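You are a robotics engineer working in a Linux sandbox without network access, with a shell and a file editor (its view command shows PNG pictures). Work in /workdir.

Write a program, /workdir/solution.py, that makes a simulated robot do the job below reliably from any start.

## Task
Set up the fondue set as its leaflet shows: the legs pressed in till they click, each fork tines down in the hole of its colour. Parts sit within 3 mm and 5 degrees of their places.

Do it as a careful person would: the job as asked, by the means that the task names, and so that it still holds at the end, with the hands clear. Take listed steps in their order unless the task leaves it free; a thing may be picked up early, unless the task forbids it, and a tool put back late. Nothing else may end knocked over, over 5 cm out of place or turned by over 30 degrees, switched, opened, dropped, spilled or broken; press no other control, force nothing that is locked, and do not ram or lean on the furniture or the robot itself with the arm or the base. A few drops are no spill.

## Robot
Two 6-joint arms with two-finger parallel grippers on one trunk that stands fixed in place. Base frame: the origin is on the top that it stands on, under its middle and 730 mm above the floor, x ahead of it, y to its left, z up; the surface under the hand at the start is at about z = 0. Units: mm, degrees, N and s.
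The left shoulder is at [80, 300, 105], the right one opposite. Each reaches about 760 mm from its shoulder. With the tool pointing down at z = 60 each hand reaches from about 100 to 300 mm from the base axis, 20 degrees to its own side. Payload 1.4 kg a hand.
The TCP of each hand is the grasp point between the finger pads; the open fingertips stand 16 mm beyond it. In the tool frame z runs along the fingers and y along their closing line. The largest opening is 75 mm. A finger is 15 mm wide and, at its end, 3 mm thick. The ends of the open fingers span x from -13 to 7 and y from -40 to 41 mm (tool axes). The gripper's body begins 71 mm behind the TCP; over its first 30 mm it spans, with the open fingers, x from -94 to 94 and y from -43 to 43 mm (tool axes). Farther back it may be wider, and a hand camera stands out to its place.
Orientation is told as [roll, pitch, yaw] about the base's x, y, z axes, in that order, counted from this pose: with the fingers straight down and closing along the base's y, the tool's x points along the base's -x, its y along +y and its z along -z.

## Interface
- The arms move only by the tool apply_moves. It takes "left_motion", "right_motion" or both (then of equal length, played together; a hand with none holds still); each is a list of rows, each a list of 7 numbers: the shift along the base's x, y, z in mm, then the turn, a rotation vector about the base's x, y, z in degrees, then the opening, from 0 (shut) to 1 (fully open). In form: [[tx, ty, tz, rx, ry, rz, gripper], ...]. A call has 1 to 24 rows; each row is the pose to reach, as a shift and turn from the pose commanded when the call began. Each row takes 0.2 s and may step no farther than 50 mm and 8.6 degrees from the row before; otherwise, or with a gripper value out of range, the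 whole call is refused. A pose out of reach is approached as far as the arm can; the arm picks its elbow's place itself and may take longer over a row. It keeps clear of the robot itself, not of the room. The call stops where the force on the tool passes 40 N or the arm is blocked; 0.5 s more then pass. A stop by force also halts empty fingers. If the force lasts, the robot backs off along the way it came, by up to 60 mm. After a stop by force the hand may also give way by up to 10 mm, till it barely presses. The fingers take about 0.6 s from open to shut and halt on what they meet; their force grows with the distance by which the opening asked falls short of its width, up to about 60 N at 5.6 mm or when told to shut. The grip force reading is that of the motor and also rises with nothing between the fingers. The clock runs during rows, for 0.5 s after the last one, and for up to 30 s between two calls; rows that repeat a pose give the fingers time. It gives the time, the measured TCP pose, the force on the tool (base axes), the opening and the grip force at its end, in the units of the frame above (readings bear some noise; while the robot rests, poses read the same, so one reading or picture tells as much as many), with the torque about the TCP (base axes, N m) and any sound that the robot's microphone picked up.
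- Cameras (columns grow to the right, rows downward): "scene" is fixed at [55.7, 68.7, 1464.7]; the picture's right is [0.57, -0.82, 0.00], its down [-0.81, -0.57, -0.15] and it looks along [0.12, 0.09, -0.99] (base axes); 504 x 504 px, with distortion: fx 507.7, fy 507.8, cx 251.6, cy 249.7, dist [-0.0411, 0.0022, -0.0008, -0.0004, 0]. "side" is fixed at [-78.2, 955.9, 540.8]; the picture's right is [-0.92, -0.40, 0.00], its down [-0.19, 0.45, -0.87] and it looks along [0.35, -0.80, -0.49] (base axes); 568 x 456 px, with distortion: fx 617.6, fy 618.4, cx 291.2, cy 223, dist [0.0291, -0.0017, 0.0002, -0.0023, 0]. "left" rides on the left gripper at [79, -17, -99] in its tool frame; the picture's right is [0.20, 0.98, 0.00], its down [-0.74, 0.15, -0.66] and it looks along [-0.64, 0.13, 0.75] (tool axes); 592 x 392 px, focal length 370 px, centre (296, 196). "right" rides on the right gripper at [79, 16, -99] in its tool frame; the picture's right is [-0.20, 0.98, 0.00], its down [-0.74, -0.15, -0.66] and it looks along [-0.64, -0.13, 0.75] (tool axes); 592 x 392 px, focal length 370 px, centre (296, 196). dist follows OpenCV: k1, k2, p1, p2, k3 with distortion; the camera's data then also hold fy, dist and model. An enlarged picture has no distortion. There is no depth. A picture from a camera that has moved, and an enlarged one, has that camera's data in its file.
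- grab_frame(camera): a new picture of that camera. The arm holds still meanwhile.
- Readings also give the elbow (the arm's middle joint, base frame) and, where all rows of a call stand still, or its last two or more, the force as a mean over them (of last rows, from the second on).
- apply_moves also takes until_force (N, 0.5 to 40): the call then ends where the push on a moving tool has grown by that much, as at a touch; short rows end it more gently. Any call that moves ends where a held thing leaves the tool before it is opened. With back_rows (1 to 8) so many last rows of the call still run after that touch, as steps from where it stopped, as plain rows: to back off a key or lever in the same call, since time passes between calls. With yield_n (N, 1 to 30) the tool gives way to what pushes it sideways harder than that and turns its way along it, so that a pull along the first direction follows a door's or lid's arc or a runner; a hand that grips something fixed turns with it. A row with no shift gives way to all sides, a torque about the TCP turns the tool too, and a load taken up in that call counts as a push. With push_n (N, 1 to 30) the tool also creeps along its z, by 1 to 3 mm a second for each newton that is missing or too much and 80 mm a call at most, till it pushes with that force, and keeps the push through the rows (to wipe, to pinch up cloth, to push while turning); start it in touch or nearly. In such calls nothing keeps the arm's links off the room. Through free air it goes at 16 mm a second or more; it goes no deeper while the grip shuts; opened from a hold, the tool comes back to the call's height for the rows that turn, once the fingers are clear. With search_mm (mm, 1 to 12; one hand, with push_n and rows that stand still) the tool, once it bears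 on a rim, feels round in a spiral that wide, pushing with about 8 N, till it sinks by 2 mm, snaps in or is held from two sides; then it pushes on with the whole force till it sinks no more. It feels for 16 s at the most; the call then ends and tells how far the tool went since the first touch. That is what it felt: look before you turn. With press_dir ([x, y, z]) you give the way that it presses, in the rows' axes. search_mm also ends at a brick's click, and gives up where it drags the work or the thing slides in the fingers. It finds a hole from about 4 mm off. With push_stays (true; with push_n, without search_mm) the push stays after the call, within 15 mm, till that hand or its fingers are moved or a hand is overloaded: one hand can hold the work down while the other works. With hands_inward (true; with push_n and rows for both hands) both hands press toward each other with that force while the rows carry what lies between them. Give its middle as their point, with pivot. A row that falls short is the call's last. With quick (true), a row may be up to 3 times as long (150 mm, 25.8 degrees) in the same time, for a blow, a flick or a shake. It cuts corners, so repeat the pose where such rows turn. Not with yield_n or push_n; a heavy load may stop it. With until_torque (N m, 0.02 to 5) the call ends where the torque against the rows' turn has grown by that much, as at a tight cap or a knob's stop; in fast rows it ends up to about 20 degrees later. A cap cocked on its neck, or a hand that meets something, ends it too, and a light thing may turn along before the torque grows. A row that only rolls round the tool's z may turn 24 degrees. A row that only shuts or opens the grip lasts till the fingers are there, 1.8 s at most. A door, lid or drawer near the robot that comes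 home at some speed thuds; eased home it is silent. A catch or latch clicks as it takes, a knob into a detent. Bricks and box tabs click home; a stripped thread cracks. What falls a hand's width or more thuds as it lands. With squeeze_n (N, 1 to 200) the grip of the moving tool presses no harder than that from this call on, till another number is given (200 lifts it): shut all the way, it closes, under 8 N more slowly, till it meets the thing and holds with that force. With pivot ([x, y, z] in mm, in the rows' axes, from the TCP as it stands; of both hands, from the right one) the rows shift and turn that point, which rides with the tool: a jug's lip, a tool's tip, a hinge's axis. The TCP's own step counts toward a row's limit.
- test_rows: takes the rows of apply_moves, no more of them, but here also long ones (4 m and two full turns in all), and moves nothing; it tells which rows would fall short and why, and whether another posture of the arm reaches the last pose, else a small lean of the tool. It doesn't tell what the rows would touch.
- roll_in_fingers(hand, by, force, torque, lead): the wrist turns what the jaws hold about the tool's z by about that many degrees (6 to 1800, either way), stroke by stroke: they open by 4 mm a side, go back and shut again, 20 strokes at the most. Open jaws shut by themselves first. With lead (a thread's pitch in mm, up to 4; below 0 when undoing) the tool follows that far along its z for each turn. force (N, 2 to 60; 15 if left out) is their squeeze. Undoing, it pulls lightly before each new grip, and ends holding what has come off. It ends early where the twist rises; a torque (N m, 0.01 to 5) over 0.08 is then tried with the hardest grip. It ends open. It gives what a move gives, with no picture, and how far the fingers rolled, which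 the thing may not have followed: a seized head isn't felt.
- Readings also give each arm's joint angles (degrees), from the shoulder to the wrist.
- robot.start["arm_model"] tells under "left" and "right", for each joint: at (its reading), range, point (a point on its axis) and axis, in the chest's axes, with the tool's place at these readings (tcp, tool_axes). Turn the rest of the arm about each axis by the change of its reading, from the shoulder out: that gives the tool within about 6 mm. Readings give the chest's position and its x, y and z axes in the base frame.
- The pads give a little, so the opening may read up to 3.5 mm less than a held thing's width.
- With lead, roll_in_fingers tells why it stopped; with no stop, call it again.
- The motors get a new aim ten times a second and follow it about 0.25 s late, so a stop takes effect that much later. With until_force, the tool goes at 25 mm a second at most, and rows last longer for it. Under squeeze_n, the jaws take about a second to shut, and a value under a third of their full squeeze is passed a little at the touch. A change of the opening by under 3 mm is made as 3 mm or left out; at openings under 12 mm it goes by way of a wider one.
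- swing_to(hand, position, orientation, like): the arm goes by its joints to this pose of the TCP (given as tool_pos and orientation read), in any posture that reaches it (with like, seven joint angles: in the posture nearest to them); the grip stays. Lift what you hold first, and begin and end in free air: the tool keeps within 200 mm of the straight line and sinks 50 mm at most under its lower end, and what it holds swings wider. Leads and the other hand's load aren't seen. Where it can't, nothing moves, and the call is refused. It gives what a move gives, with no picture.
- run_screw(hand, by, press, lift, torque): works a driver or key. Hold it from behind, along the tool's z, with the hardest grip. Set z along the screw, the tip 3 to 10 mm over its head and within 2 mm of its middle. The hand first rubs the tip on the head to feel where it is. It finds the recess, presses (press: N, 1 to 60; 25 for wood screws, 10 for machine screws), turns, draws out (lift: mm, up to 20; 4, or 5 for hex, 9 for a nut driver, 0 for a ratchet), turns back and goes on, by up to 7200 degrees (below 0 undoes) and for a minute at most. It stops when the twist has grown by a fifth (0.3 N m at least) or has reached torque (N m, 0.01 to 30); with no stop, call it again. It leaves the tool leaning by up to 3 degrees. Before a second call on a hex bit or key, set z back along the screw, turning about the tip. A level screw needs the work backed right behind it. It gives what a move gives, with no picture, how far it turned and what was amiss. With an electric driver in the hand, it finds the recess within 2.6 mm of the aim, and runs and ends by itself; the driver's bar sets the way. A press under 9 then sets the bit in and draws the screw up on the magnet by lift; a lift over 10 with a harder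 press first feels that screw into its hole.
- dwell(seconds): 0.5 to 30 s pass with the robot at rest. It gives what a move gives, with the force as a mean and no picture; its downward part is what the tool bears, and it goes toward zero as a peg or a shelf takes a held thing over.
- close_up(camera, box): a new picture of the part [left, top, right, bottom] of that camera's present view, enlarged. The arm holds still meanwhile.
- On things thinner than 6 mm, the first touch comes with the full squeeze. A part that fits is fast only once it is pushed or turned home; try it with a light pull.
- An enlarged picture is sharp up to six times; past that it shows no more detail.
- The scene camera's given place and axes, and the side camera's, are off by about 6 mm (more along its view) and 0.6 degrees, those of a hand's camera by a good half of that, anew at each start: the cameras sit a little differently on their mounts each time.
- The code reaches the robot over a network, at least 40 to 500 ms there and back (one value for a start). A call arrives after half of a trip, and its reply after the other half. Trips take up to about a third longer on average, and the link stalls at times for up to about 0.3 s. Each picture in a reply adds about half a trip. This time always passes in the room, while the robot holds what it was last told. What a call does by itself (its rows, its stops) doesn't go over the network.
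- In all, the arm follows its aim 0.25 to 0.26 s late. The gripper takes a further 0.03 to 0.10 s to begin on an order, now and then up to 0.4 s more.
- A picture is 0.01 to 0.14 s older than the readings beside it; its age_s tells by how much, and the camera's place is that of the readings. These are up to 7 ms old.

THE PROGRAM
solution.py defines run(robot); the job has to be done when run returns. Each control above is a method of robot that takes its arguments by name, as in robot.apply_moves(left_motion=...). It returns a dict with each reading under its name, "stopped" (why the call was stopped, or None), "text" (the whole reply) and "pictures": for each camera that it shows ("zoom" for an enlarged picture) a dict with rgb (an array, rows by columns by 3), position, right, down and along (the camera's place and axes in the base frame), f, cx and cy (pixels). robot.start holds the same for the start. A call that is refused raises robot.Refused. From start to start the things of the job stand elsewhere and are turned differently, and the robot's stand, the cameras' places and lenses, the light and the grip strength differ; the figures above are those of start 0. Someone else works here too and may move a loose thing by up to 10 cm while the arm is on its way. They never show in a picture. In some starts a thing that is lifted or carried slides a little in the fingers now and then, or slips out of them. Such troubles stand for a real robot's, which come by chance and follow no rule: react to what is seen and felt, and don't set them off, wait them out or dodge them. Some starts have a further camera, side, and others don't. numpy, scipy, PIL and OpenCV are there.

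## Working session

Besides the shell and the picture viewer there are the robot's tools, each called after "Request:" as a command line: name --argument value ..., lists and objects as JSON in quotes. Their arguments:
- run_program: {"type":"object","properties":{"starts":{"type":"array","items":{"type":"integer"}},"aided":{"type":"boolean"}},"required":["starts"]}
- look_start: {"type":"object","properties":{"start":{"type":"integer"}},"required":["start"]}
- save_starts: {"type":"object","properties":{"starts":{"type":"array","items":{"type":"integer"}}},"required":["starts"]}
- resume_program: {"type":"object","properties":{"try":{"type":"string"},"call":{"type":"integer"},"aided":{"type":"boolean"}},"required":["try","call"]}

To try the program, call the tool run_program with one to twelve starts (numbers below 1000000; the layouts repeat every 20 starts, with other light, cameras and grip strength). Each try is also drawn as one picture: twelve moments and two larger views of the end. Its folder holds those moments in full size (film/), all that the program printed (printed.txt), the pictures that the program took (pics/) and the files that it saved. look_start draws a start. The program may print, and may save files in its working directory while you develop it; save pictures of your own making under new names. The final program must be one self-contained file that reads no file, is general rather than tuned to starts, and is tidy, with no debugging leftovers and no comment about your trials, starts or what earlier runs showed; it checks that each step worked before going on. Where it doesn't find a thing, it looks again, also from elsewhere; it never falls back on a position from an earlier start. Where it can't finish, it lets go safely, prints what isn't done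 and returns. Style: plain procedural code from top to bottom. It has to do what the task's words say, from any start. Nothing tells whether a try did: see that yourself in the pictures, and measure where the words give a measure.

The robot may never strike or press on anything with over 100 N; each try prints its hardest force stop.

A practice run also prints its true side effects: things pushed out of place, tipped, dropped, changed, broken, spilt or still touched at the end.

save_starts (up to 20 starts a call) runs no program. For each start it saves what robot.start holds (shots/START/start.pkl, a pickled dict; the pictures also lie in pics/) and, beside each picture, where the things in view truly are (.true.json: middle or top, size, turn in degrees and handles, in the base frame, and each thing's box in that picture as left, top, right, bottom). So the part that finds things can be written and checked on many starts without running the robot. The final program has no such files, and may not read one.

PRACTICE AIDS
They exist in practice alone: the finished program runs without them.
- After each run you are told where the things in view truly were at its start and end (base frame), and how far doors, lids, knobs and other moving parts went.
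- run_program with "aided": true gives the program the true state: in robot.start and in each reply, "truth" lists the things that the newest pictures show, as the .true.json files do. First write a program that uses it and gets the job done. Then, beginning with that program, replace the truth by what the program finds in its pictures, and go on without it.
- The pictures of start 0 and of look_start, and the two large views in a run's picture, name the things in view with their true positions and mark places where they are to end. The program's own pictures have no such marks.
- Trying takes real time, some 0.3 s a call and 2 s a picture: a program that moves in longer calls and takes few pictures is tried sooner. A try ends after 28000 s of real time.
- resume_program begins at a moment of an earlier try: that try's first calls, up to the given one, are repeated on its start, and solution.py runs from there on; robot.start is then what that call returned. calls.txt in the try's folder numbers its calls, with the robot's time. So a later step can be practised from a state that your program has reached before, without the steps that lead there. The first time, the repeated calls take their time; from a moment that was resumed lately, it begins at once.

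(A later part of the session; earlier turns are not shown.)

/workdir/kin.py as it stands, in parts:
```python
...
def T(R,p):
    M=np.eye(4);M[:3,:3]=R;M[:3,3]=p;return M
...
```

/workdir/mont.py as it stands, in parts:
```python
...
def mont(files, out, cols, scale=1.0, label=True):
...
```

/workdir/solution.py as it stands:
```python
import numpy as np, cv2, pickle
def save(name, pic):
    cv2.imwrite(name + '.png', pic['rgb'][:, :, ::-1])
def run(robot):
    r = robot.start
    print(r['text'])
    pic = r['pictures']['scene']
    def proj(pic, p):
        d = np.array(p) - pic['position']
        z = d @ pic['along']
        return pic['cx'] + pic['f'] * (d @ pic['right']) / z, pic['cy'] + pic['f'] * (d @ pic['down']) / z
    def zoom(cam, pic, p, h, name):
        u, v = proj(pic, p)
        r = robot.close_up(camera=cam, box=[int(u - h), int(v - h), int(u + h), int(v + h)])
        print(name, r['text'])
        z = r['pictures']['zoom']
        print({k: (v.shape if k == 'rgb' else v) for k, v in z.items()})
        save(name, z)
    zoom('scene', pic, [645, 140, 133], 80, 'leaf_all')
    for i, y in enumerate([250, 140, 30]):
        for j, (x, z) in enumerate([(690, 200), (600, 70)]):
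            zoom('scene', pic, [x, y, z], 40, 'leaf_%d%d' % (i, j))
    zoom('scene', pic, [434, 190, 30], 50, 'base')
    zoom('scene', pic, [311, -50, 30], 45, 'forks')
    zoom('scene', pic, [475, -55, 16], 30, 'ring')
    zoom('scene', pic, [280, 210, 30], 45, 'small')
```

View /workdir/v/a.png

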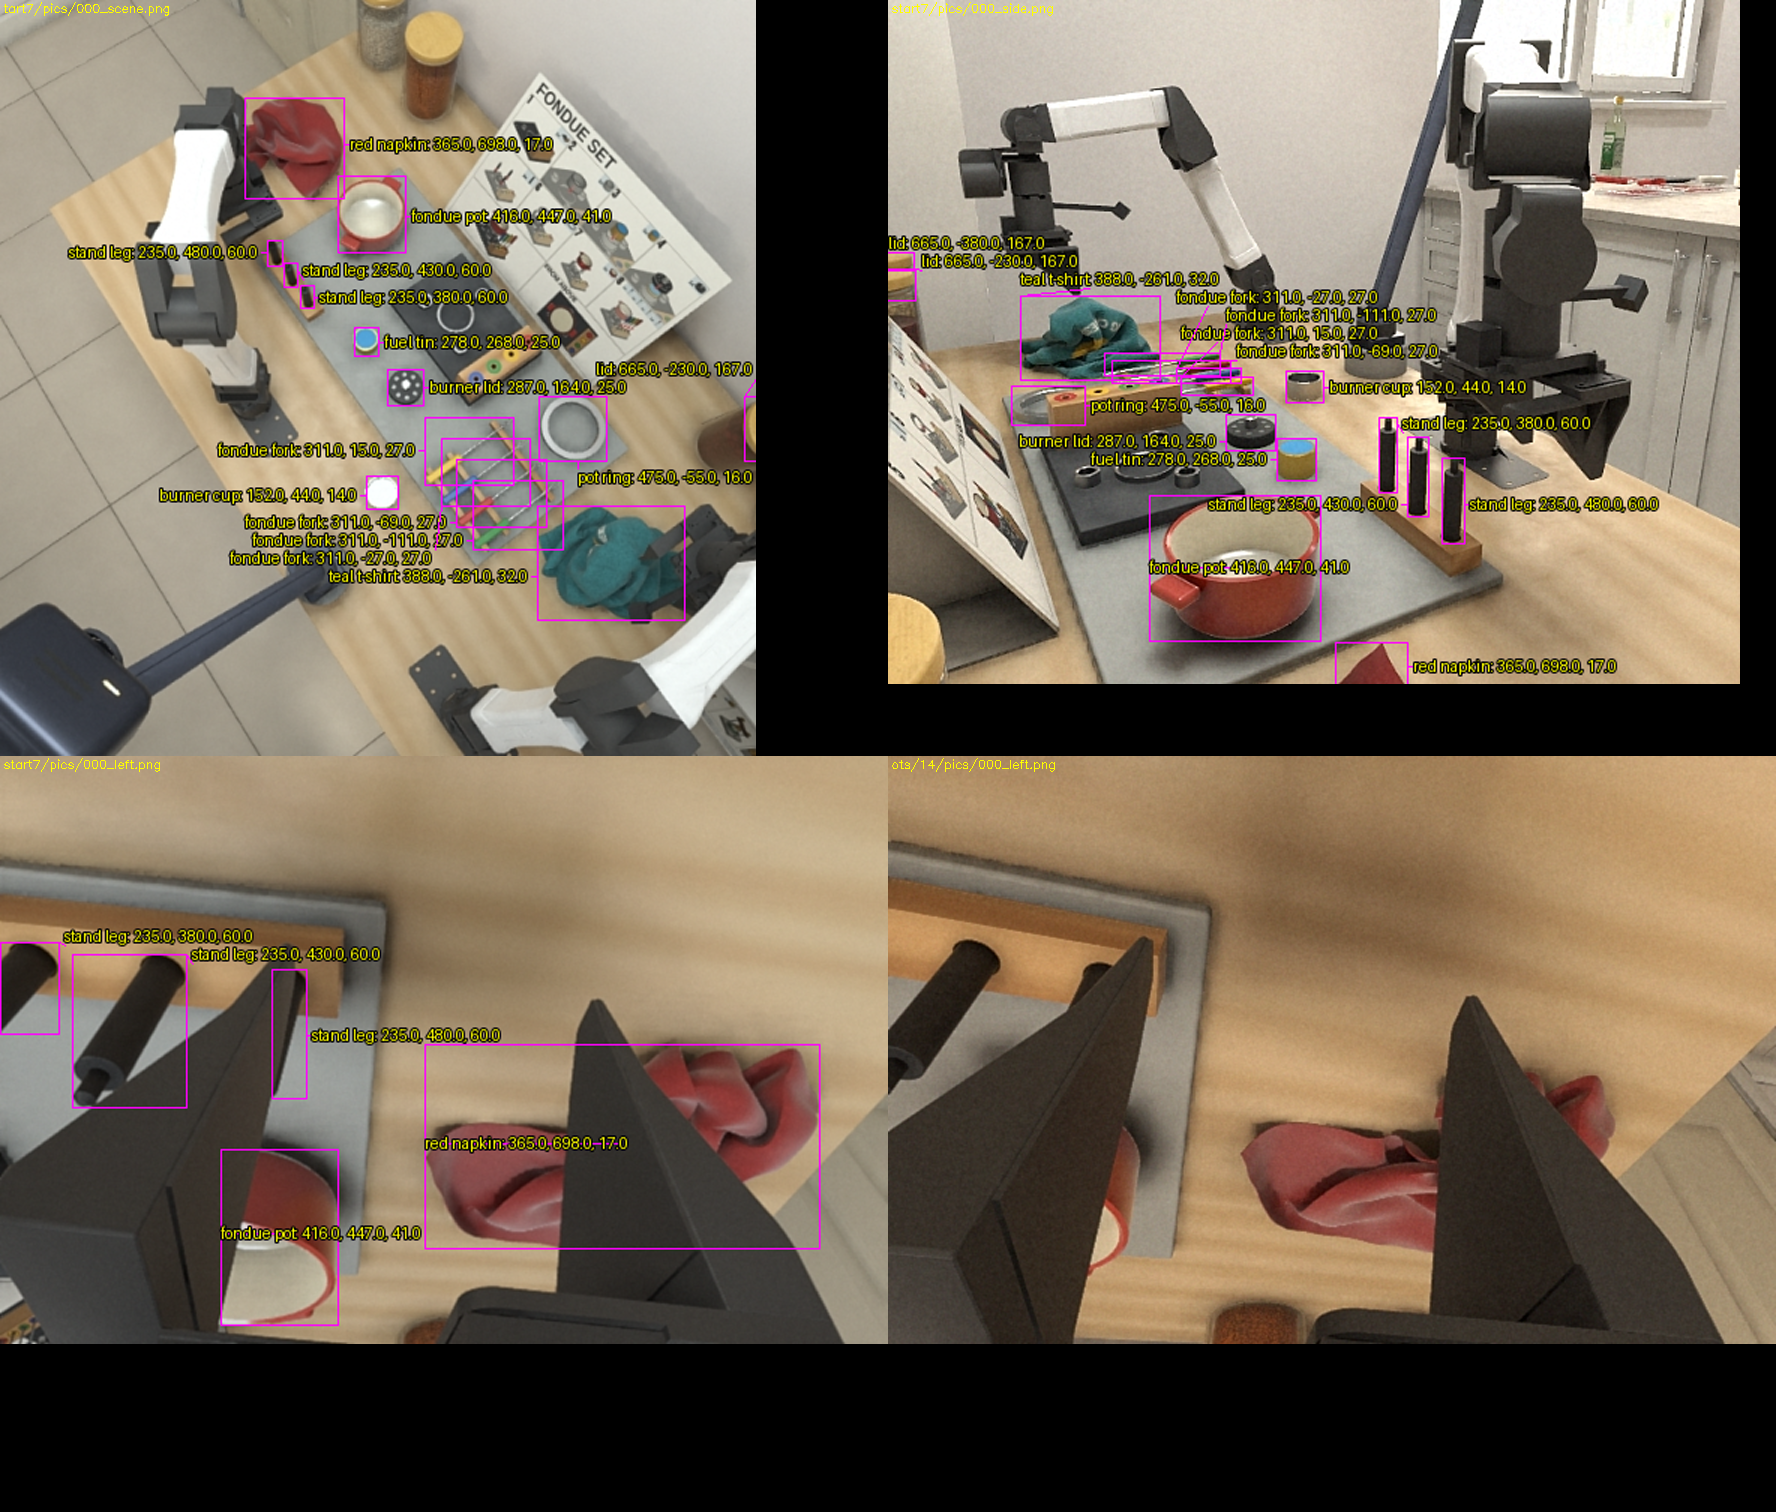

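```bash
cd /workdir; cat > probe_lib.py <<'E'
import numpy as np, cv2, pickle, time
from scipy.spatial.transform import Rotation as Rot
np.set_printoptions(precision=2,suppress=True,linewidth=160)
R0=np.diag([-1.,1,-1])
def rv(v): return Rot.from_rotvec(np.radians(v)).as_matrix()
def vr(R): return np.degrees(Rot.from_matrix(R).as_rotvec())
def ori2R(o): return Rot.from_euler('xyz',o,degrees=True).as_matrix()@R0
def R2ori(R): return Rot.from_matrix(R@R0.T).as_euler('xyz',degrees=True)
S={'log':[]}
def init(robot):
    S['robot']=robot; r=robot.start; S['r']=r
    for h in ('left','right'):
        S[h]=[np.array(r[h+'_tool_pos']),ori2R(r[h+'_orientation']),1.0]
    S['log'].append(('start',r))
def rec(name,r):
    S['log'].append((name,r))
    if 'left_tool_pos' in r: S['r']=r
    return r
def dump():
    out=[]
    for n,r in S['log']:
        r=dict(r); r['pictures']={c:{k:(cv2.imencode('.png',v[:,:,::-1])[1] if k=='rgb' else v) for k,v in p.items()} for c,p in r.get('pictures',{}).items()}
        out.append((n,r))
    pickle.dump(out,open('log.pkl','wb'))
def go(h,p,R=None,g=None,step=30,rstep=7,hold=1,name='go',**kw):
    p0,Rc,g0=S[h]
    R=Rc if R is None else R; g=g0 if g is None else g
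    d=np.array(p,float)-p0; w=vr(R@Rc.T)
    n=int(max(1,np.ceil(np.linalg.norm(d)/step),np.ceil(np.linalg.norm(w)/rstep)))
    if n+hold>24:
        go(h,p0+d/2,rv(w/2)@Rc,g,step,rstep,0,name,**kw); return go(h,p,R,g,step,rstep,hold,name,**kw)
    rows=[[*(d*min(1,k/n)),*(w*min(1,k/n)),g] for k in range(1,n+1+hold)]
    rows=[[float(x) for x in r] for r in rows]
    r=S['robot'].apply_moves(**{h+'_motion':rows},**kw)
    S[h]=[np.array(p,float),R,g]
    r['cmd']=(h,np.array(p,float),R,g)
    rec(name,r)
    print(name,h,'t',r['clock'],'cmd',np.array(p),R2ori(R),'err',r[h+'_tool_pos']-S[h][0],vr(ori2R(r[h+'_orientation'])@R.T),'F',r[h+'_contact_force'],'w',r[h+'_width'],r[h+'_grasp_force'],r['stopped'],list(r['pictures']))
    return r
def shot(cam,name):
    r=S['robot'].grab_frame(camera=cam); r['state']={k:v for k,v in S['r'].items() if k not in('pictures','state')}
    return rec(name,r)
def proj(pic,p):
    d=np.array(p)-pic['position']; z=d@pic['along']
    return pic['cx']+pic['f']*(d@pic['right'])/z, pic['cy']+pic['f']*(d@pic['down'])/z
def zoom(cam,box,name):
    r=S['robot'].close_up(camera=cam,box=[int(x) for x in box]); r['state']={k:v for k,v in S['r'].items() if k not in('pictures','state')}
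    return rec(name,r)
def zoom_at(cam,p,h,name):
    u,v=proj(S['robot'].start['pictures'][cam],p)
    return zoom(cam,[u-h,v-h,u+h,v+h],name)
def pose(yaw,pitch=0,roll=0):
    return rv([0,0,yaw])@rv([0,-pitch,0])@rv([roll,0,0])@R0
E
cat > p1.py <<'E'
def run(robot):
    init(robot)
    B=np.array([434,190,20.])
    zoom_at('scene',B,50,'z_base'); zoom_at('side',B,70,'s_base')
    zoom_at('side',[235,430,60],50,'s_legs'); zoom_at('side',[416,447,41],70,'s_pot'); zoom_at('side',[282,215,25],45,'s_small');zoom_at('side',[152,44,14],38,'s_cup')
    zoom_at('side',[398,-298,190],70,'s_grip')
    zoom_at('scene',[416,447,41],42,'z_pot');zoom_at('scene',[235,430,60],42,'z_legs');zoom_at('scene',[152,44,14],42,'z_cup')
    r=go('left',[200,480,190],pose(0,15),name='up')
    print(r['text'])
    for k,(p,yaw,pitch,roll) in enumerate([([370,215,150],0,0,0),([370,215,110],0,0,0),([390,215,190],0,15,0),([390,260,150],-40,0,0),([390,160,150],40,0,0),([370,215,150],0,0,0),([370,290,150],0,0,-25),([370,130,150],0,0,25),([330,215,130],0,20,0),([420,215,120],0,-12,0),([420,290,130],-80,0,0),([370,215,150],0,0,0)]):
        go('left',p,pose(yaw,pitch,roll),name='v%d'%k)
        r=shot('left','l%d'%k)
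        if k==0: print(r['text'],r.keys())
    dump()
E
cat probe_lib.py p1.py > solution.py
```

```text
(no output)
```

Request:
run_program --starts '[7]'

```text
start 7: the program ran to its end; ended at 29 s after 35 calls; force stops 0; side effects: none; picture: runs/004_start7/film.png
truly, at the start (base frame, mm): burner cup middle [152.0, 44.0, 14.0], turned -6.0 degrees; fuel tin middle [278.0, 268.0, 25.0], turned -120.0 degrees; burner lid middle [287.0, 164.0, 25.0], turned 60.0 degrees; pot ring middle [475.0, -55.0, 16.0], turned -90.0 degrees; fondue pot middle [416.0, 447.0, 41.0], turned -157.0 degrees; fondue fork middle [311.0, -69.0, 27.0], turned -90.0 degrees; fondue fork middle [311.0, 15.0, 27.0], turned -90.0 degrees; fondue fork middle [311.0, -111.0, 27.0], turned -90.0 degrees; fondue fork middle [311.0, -27.0, 27.0], turned -90.0 degrees; stand leg middle [235.0, 480.0, 60.0], turned -90.0 degrees; stand leg middle [235.0, 430.0, 60.0], turned -90.0 degrees; stand leg middle [235.0, 380.0, 60.0], turned -90.0 degrees; teal t-shirt middle [388.0, -261.0, 32.0], its own corners (two of the hem, then the upper outer ends) [[309.0, -265.0, 1.0], [381.0, -257.0, 1.0], [437.0, -359.0, 1.0], [333.0, -184.0, 1.0]], the middle of its top edge [472.0, -283.0, 5.0], 20% lying open; red napkin middle [365.0, 698.0, 17.0], its own corners [[344.0, 802.0, 1.0], [272.0, 685.0, 5.0], [356.0, 554.0, 26.0], [467.0, 754.0, 1.0]], 35% lying open; lid middle [665.0, -230.0, 167.0], turned -90.0 degrees; lid middle [665.0, -380.0, 167.0], turned -90.0 degrees
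truly, at the end (base frame, mm): burner cup middle [152.0, 44.0, 14.0], turned -6.0 degrees; fuel tin middle [278.0, 268.0, 25.0], turned -120.0 degrees; burner lid middle [287.0, 164.0, 25.0], turned 60.0 degrees; pot ring middle [475.0, -55.0, 16.0], turned -90.0 degrees; fondue pot middle [416.0, 447.0, 41.0], turned -157.0 degrees; fondue fork middle [311.0, -69.0, 27.0], turned -90.0 degrees; fondue fork middle [311.0, 15.0, 27.0], turned -90.0 degrees; fondue fork middle [311.0, -111.0, 27.0], turned -90.0 degrees; fondue fork middle [311.0, -27.0, 27.0], turned -90.0 degrees; stand leg middle [235.0, 480.0, 60.0], turned -90.0 degrees; stand leg middle [235.0, 430.0, 60.0], turned -90.0 degrees; stand leg middle [235.0, 380.0, 60.0], turned -90.0 degrees; teal t-shirt middle [388.0, -261.0, 32.0], its own corners (two of the hem, then the upper outer ends) [[309.0, -265.0, 1.0], [381.0, -257.0, 1.0], [437.0, -359.0, 1.0], [333.0, -184.0, 1.0]], the middle of its top edge [472.0, -283.0, 5.0], 20% lying open; grey work board middle [370.0, 190.0, 16.0], turned -90.0 degrees; fondue base middle [434.0, 190.0, 45.0], turned -90.0 degrees; lid middle [665.0, -230.0, 167.0], turned -90.0 degrees
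up left t 3.0 cmd [200 480 190] [  0. -15.   0.] err [ 0.3 -0.2 -0.9] [ 0.   0.3 -0.1] F [0.5, -0.1, -1.9] w 75.0 0.0 None []
clock: 3.0
left_tool_pos: [200.3, 479.8, 189.1]
left_orientation: [0.0, -14.7, -0.1]
left_contact_force: [0.5, -0.1, -1.9]
left_moment: [0.06, 0.0, -0.02]
left_width: 75.0
left_grasp_force: 0.0
left_joint angles: [-51.9, -10.1, 0.0, 97.9, 83.0, 78.5, -51.1]
left_elbow: [43.9, 279.0, 364.9]
right_tool_pos: [398.5, -297.4, 130.5]
right_orientation: [0.2, -0.1, -0.1]
right_contact_force: [-0.4, 0.5, 0.1]
right_moment: [-0.07, 0.01, -0.01]
right_width: 75.0
right_grasp_force: 0.1
right_joint angles: [0.3, 24.8, 0.0, 72.9, 82.1, 89.8, 0.3]
right_elbow: [191.0, -299.0, 345.1]
left joints allow a turn about the tool's z of: [60.0, -180.0]
chest position: [0.0, 0.0, 105.0]
chest axes: [[1.0, 0.0, 0.0], [0.0, 1.0, 0.0], [0.0, 0.0, 1.0]]
v0 left t 6.0 cmd [370 215 150] [0. 0. 0.] err [0.9 0.4 0.2] [ 0.  -0.2  0. ] F [-3.2, 1.0, -2.2] w 75.0 0.0 None []
taken dict_keys(['stopped', 'text', 'taken', 'pictures', 'state'])
v1 left t 7.3 cmd [370 215 110] [0. 0. 0.] err [ 0.  -0.2 -0.2] [-0.   0.1  0.1] F [1.9, -0.9, 1.6] w 75.0 0.1 None []
v2 left t 8.9 cmd [390 215 190] [  0. -15.   0.] err [1.3 0.  0.5] [-0.19  0.1  -0.15] F [-1.9, 0.6, -1.9] w 75.0 0.1 None []
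v3 left t 11.3 cmd [390 260 150] [  0.   0. -40.] err [ 0.5 -1.5 -0.1] [-0.13 -0.15  0.2 ] F [-3.1, 0.5, -2.2] w 75.0 0.0 None []
v4 left t 14.7 cmd [390 160 150] [ 0.  0. 40.] err [ 0.2  0.4 -0.5] [ 0.01  0.14 -0.3 ] F [-0.1, 1.3, -1.5] w 75.0 0.0 None []
v5 left t 16.8 cmd [370 215 150] [0. 0. 0.] err [-0.5 -0.6 -0.9] [0.1 0.2 0.2] F [3.8, -1.0, 1.4] w 75.0 0.1 None []
v6 left t 18.6 cmd [370 290 150] [-25.   0.   0.] err [0.3 1.6 0.7] [ 0.  -0.3  0.4] F [-1.4, -1.2, 0.1] w 75.0 0.1 None []
v7 left t 20.6 cmd [370 130 150] [25.  0.  0.] err [ 0.4 61.1 -1.3] [-19.    -0.36  -0.26] F [-4.6, 1.9, -2.5] w 75.0 0.0 None []
v8 left t 22.5 cmd [330 215 130] [  0. -20.   0.] err [-0.8 61.2 -3.6] [-17.37  -0.33  -6.17] F [2.3, 0.6, 1.6] w 75.0 0.1 None []
v9 left t 24.3 cmd [420 215 120] [ 0. 12.  0.] err [-16.8  60.6  -1.2] [-18.75  -5.58   3.24] F [-4.7, 0.0, -1.0] w 75.0 0.1 None []
v10 left t 25.2 cmd [420 290 130] [  0.   0. -80.] err [-17.5 -11.9 -13. ] [-11.68  18.07  76.98] F [2.6, 0.5, 1.5] w 75.0 0.1 None []
v11 left t 28.6 cmd [370 215 150] [0. 0. 0.] err [-16.8 -12.6 -13. ] [-19.95  -8.03  76.93] F [2.0, 0.2, 1.3] w 75.0 0.0 None []
```

```bash
cd /workdir; ls runs
```

```text
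002_start7
003_start7
004_start7
```

```bash
cd /workdir; cat > lg.py <<'E'
import pickle,cv2,glob,numpy as np
def load(run):
    if isinstance(run,int): run=glob.glob('runs/%03d_*'%run)[0]
    L=pickle.load(open(run+'/log.pkl','rb'))
    for n,r in L:
        for p in r['pictures'].values(): p['rgb']=cv2.imdecode(p['rgb'],1)[:,:,::-1].copy()
    return L
def pics(run):
    return {n:list(r['pictures'].values())[0]|{'state':r.get('state'),'truth':r.get('truth')} for n,r in load(run) if len(r['pictures'])==1}
def bgr(p): return p['rgb'][:,:,::-1].copy()
E
python3 - <<'E'
from lg import *; from mont import mont
L=load(4)
for n,r in L:
    if n in('v7','v9','v10'):
        print(n,[l for l in r['text'].split('\n') if not l.startswith(('right_','chest','left_'))], r['left_joint angles'], [k for k in r if not k.startswith(('right_','left_'))])
P=pics(4)
mont([bgr(P[k]) for k in ['s_base','s_legs','s_pot','s_small','s_cup','s_grip']],'v/a.png',3,1.1)
mont([bgr(P['l%d'%k]) for k in [0,1,2,3,4,6]]+[bgr(P[k]) for k in ['z_pot','z_legs','z_cup']],'v/b.png',3,1)
E
```

```text
v7 ['clock: 20.6', 'left hand out of reach, approached as far as the arm can: row 6 (row 6: joint 4 at its end (1 is at the shoulder); short by 20.0 mm and 6.0 degrees)', "left joints allow a turn about the tool's z of: [140.0, -100.0]"] [19.7, 24.2, 0.0, 69.8, 87.6, 95.8, 19.6] ['stopped', 'text', 'clock', 'left hand out of reach, approached as far as the arm can', "left joints allow a turn about the tool's z of", 'chest position', 'chest axes', 'pictures', 'cmd']
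v9 ['clock: 24.3', 'left hand out of reach, approached as far as the arm can: row 5 (row 5: joint 4 at its end (1 is at the shoulder); short by 16.0 mm and 5.0 degrees)', "left joints allow a turn about the tool's z of: [110.0, -120.0]"] [-4.2, 33.0, 0.0, 66.9, 87.9, 71.5, -4.2] ['stopped', 'text', 'clock', 'left hand out of reach, approached as far as the arm can', "left joints allow a turn about the tool's z of", 'chest position', 'chest axes', 'pictures', 'cmd']
v10 ['clock: 25.2', 'left hand out of reach, approached as far as the arm can: row 1 (row 1: joint 4 at its end (1 is at the shoulder); short by 5.0 mm and 3.0 degrees)', "left joints allow a turn about the tool's z of: [110.0, -130.0]"] [-4.2, 33.0, 0.0, 67.2, 87.7, 71.6, -7.7] ['stopped', 'text', 'clock', 'left hand out of reach, approached as far as the arm can', "left joints allow a turn about the tool's z of", 'chest position', 'chest axes', 'pictures', 'cmd']
```

View /workdir/v/a.png

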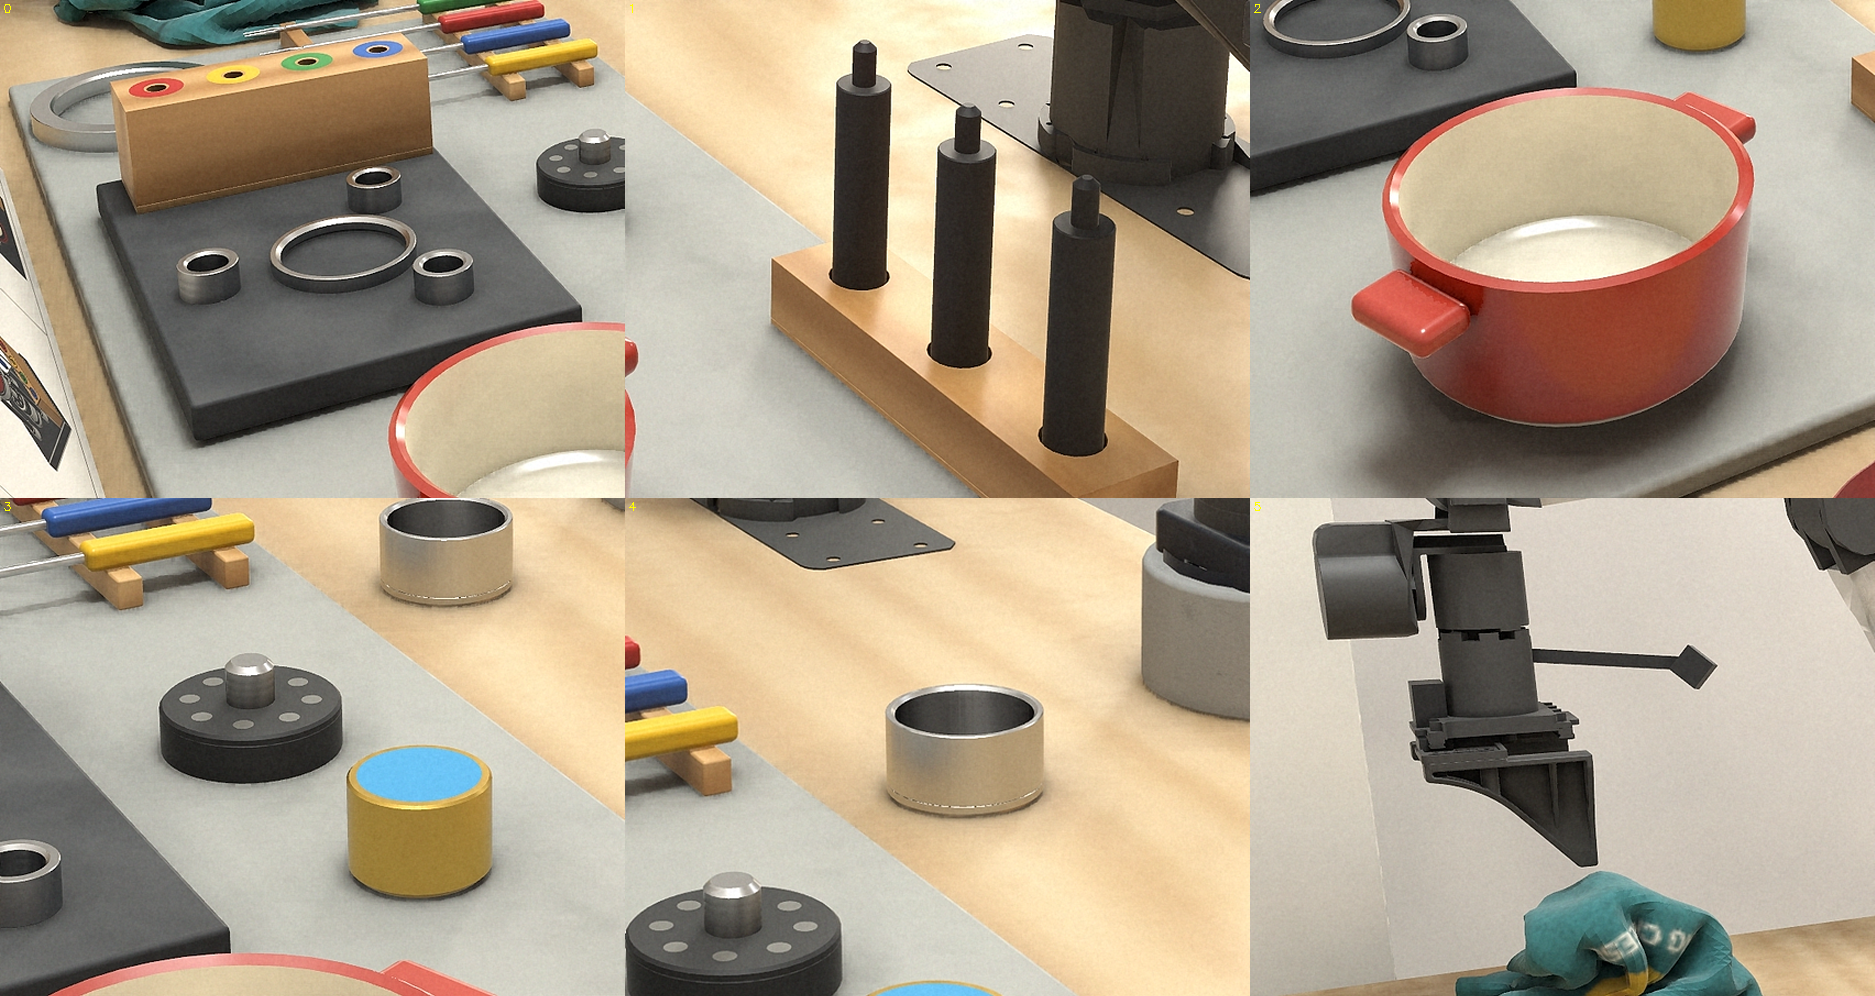

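View /workdir/v/b.png

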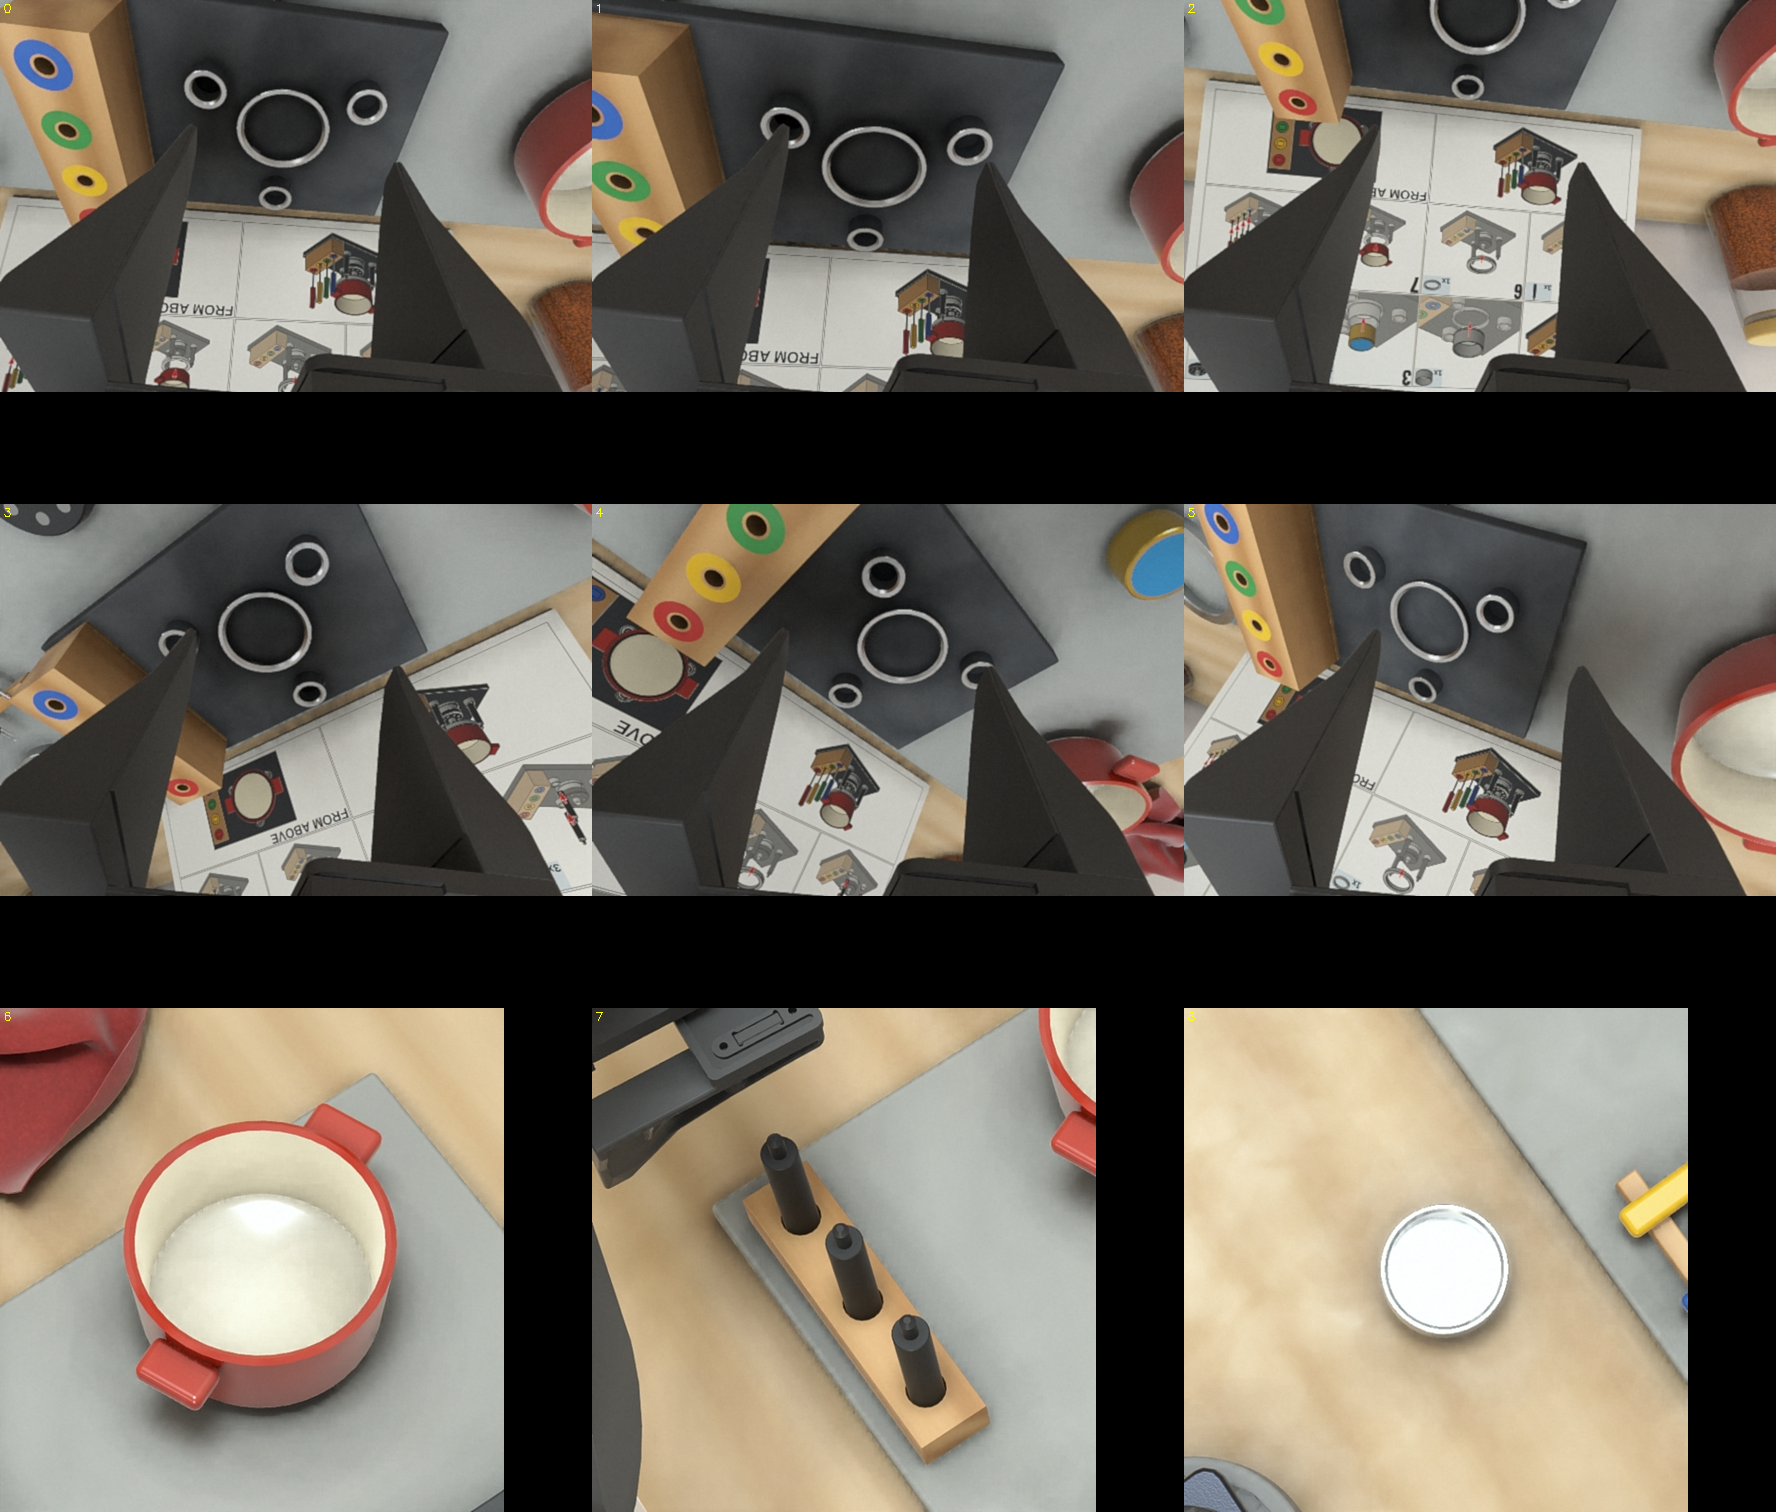

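```bash
cd /workdir; cat > geo.py <<'E'
import numpy as np, cv2
from scipy.ndimage import map_coordinates, gaussian_filter
from scipy.optimize import least_squares
from kin import *
def camT(p):
    R=Rot.from_matrix(np.array([p['right'],p['down'],p['along']]).T).as_matrix()
    return T(R,p['position'])
def tf(M,P): return np.asarray(P,float)@M[:3,:3].T+M[:3,3]
def inv(M): return T(M[:3,:3].T,-M[:3,:3].T@M[:3,3])
def px(p,Pc):
    x=Pc[...,0]/Pc[...,2];y=Pc[...,1]/Pc[...,2]
    if 'dist' in p:
        k1,k2,p1,p2,k3=p['dist'];r=x*x+y*y;s=1+k1*r+k2*r*r+k3*r**3
        x,y=x*s+2*p1*x*y+p2*(r+2*x*x),y*s+p1*(r+2*y*y)+2*p2*x*y
    return np.stack([p['cx']+p['f']*x,p['cy']+p.get('fy',p['f'])*y],-1)
def prj(p,C,P): return px(p,tf(inv(C),P))
def back(p,C,uv,z):
    d=C[:3,:3]@np.array([(uv[0]-p['cx'])/p['f'],(uv[1]-p['cy'])/p['f'],1]);return C[:3,3]+d*(z-C[2,3])/d[2]
def X(v): return T(rv(v[3:6]),v[:3])
def circ(c,r,n=48):
    a=np.linspace(0,2*np.pi,n,endpoint=False);return np.array(c)+r*np.stack([np.cos(a),np.sin(a),0*a],1)
def draw(im,uv,col=(0,255,255),s=1):
    for u in np.reshape(uv,(-1,2)):
        if np.all(np.abs(u)<5000): cv2.circle(im,(int(round(((u[0]+.5)*s-.5)*16)),int(round(((u[1]+.5)*s-.5)*16))),12,col,-1,cv2.LINE_AA,4)
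def up(p,s): return cv2.resize(p['rgb'][:,:,::-1],None,fx=s,fy=s,interpolation=cv2.INTER_CUBIC)
E
python3 - <<'E'
from lg import *; from geo import *
P=pics(4)
p=P['z_base'];C=camT(p)
hsv=cv2.cvtColor(p['rgb'],cv2.COLOR_RGB2HSV)
g=p['rgb'].min(2)
def comps(m,z):
    cs,h=cv2.findContours(m.astype(np.uint8),cv2.RETR_CCOMP,cv2.CHAIN_APPROX_NONE)
    for c in cs:
        if len(c)<30: continue
        W=np.array([back(p,C,u,z) for u in c[:,0]])[:,:2]
        A=np.c_[2*W,np.ones(len(W))];s=np.linalg.lstsq(A,(W**2).sum(1),rcond=None)[0];r=np.sqrt(s[2]+s[0]**2+s[1]**2)
        e=np.std(np.linalg.norm(W-s[:2],axis=1))
        if e<0.6:print(z,s[:2]-[434,190],round(r,2),round(e,2))
comps(g>120,35)
for lo,hi in((100,125),(50,80),(20,30),(170,180)):
    comps((hsv[...,0]>=lo)&(hsv[...,0]<=hi)&(hsv[...,1]>110)&(hsv[...,2]>100),80)
comps(hsv[...,2]<100,80)
cv2.imwrite('v/a.png',np.hstack([up(P['z_base'],2)[:912],up(P['s_base'],2)[:,:]]))
E
```

```text
35 [-159.44  -48.3 ] 3.29 0.18
35 [-168.67  -36.29] 3.36 0.13
35 [-144.56  -50.35] 3.34 0.13
35 [-166.69  -21.31] 3.32 0.12
35 [-132.46  -41.21] 3.32 0.12
35 [-148.23  -28.99] 7.25 0.34
35 [-154.56  -12.15] 3.34 0.12
35 [-46.36 -89.75] 6.18 0.13
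35 [-46.38 -89.71] 5.06 0.14
35 [-130.45  -26.21] 3.37 0.14
35 [-139.64  -14.11] 3.34 0.15
35 [ -8.86 -89.86] 5.9 0.16
35 [ -8.93 -89.74] 5.08 0.14
35 [ 28.57 -89.86] 5.21 0.24
35 [ 66.19 -89.87] 5.68 0.16
35 [ 66.12 -89.63] 5.1 0.15
35 [-32.33 -27.55] 12.33 0.17
35 [-32.94 -27.46] 9.27 0.34
35 [-5.51 21.17] 31.14 0.17
35 [-6.61 20.93] 27.89 0.49
35 [-32.43  73.19] 12.34 0.16
35 [-32.96  72.63] 9.09 0.21
35 [54.94 22.84] 12.34 0.16
35 [54.36 22.32] 9.22 0.33
35 [-46.28 -89.74] 12.77 0.14
80 [-59.02 -95.36] 11.58 0.13
80 [-59.1  -95.37] 6.56 0.14
80 [ 12.75 -95.44] 12.56 0.14
80 [ 12.71 -95.32] 5.63 0.16
80 [-59.19 -95.45] 4.05 0.13
80 [-152.99  -57.7 ] 3.81 0.13
80 [-141.54  -48.87] 3.79 0.11
80 [-156.06  -37.13] 7.86 0.46
80 [-162.74  -21.12] 3.79 0.12
80 [-139.56  -34.55] 3.77 0.12
80 [-148.32  -23.05] 3.81 0.13
80 [-151.92  -17.93] 1.83 0.59
80 [-23.31 -95.38] 4.04 0.12
80 [ 12.55 -95.37] 4.06 0.13
80 [-46.31 -36.1 ] 8.14 0.26
80 [ 48.43 -95.32] 4.04 0.15
80 [-20.93  10.15] 25.83 0.32
80 [-46.22  60.04] 8.07 0.21
80 [37.2  11.96] 8.14 0.22
80 [-45.64 -35.9 ] 12.38 0.16
80 [-79.26  32.52] 2.39 0.49
80 [-84.41  41.23] 2.21 0.55
80 [-20.    10.79] 30.38 0.18
80 [-45.76  60.59] 12.4 0.19
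80 [37.86 12.36] 12.4 0.17Traceback (most recent call last):
  File "<stdin>", line 18, in <module>
    return _nx.concatenate(arrs, 1, dtype=dtype, casting=casting)
           ~~~~~~~~~~~~~~~^^^^^^^^^^^^^^^^^^^^^^^^^^^^^^^^^^^^^^^
ValueError: all the input array dimensions except for the concatenation axis must match exactly, but along dimension 0, the array at index 0 has size 912 and the array at index 1 has size 906
```

```bash
cd /workdir; python3 - <<'E'
from lg import *; from geo import *; from mont import mont
P=pics(4)
B=np.array([434,190,0.])
def model():
    L=[circ([0,22,33],31.2)]+[circ([58*np.cos(a),22+58*np.sin(a),38],12.4,24) for a in np.radians([0,120,240])]+[circ([x,-95,80],12.5,24) for x in(-54,-18,18,54)]
    L+=[np.linspace([a,b,24],[c,d,24],30) for a,b,c,d in[(-80,-115,-80,115),(-80,115,80,115),(80,115,80,-115)]]
    return np.vstack(L)+B
ims=[]
for k in ['l0','l3','l4','l6','s_base','z_base']:
    p=P[k];im=up(p,1);draw(im,prj(p,camT(p),model()));ims.append(im)
mont(ims,'v/a.png',3)
E
```

```text
(no output)
```

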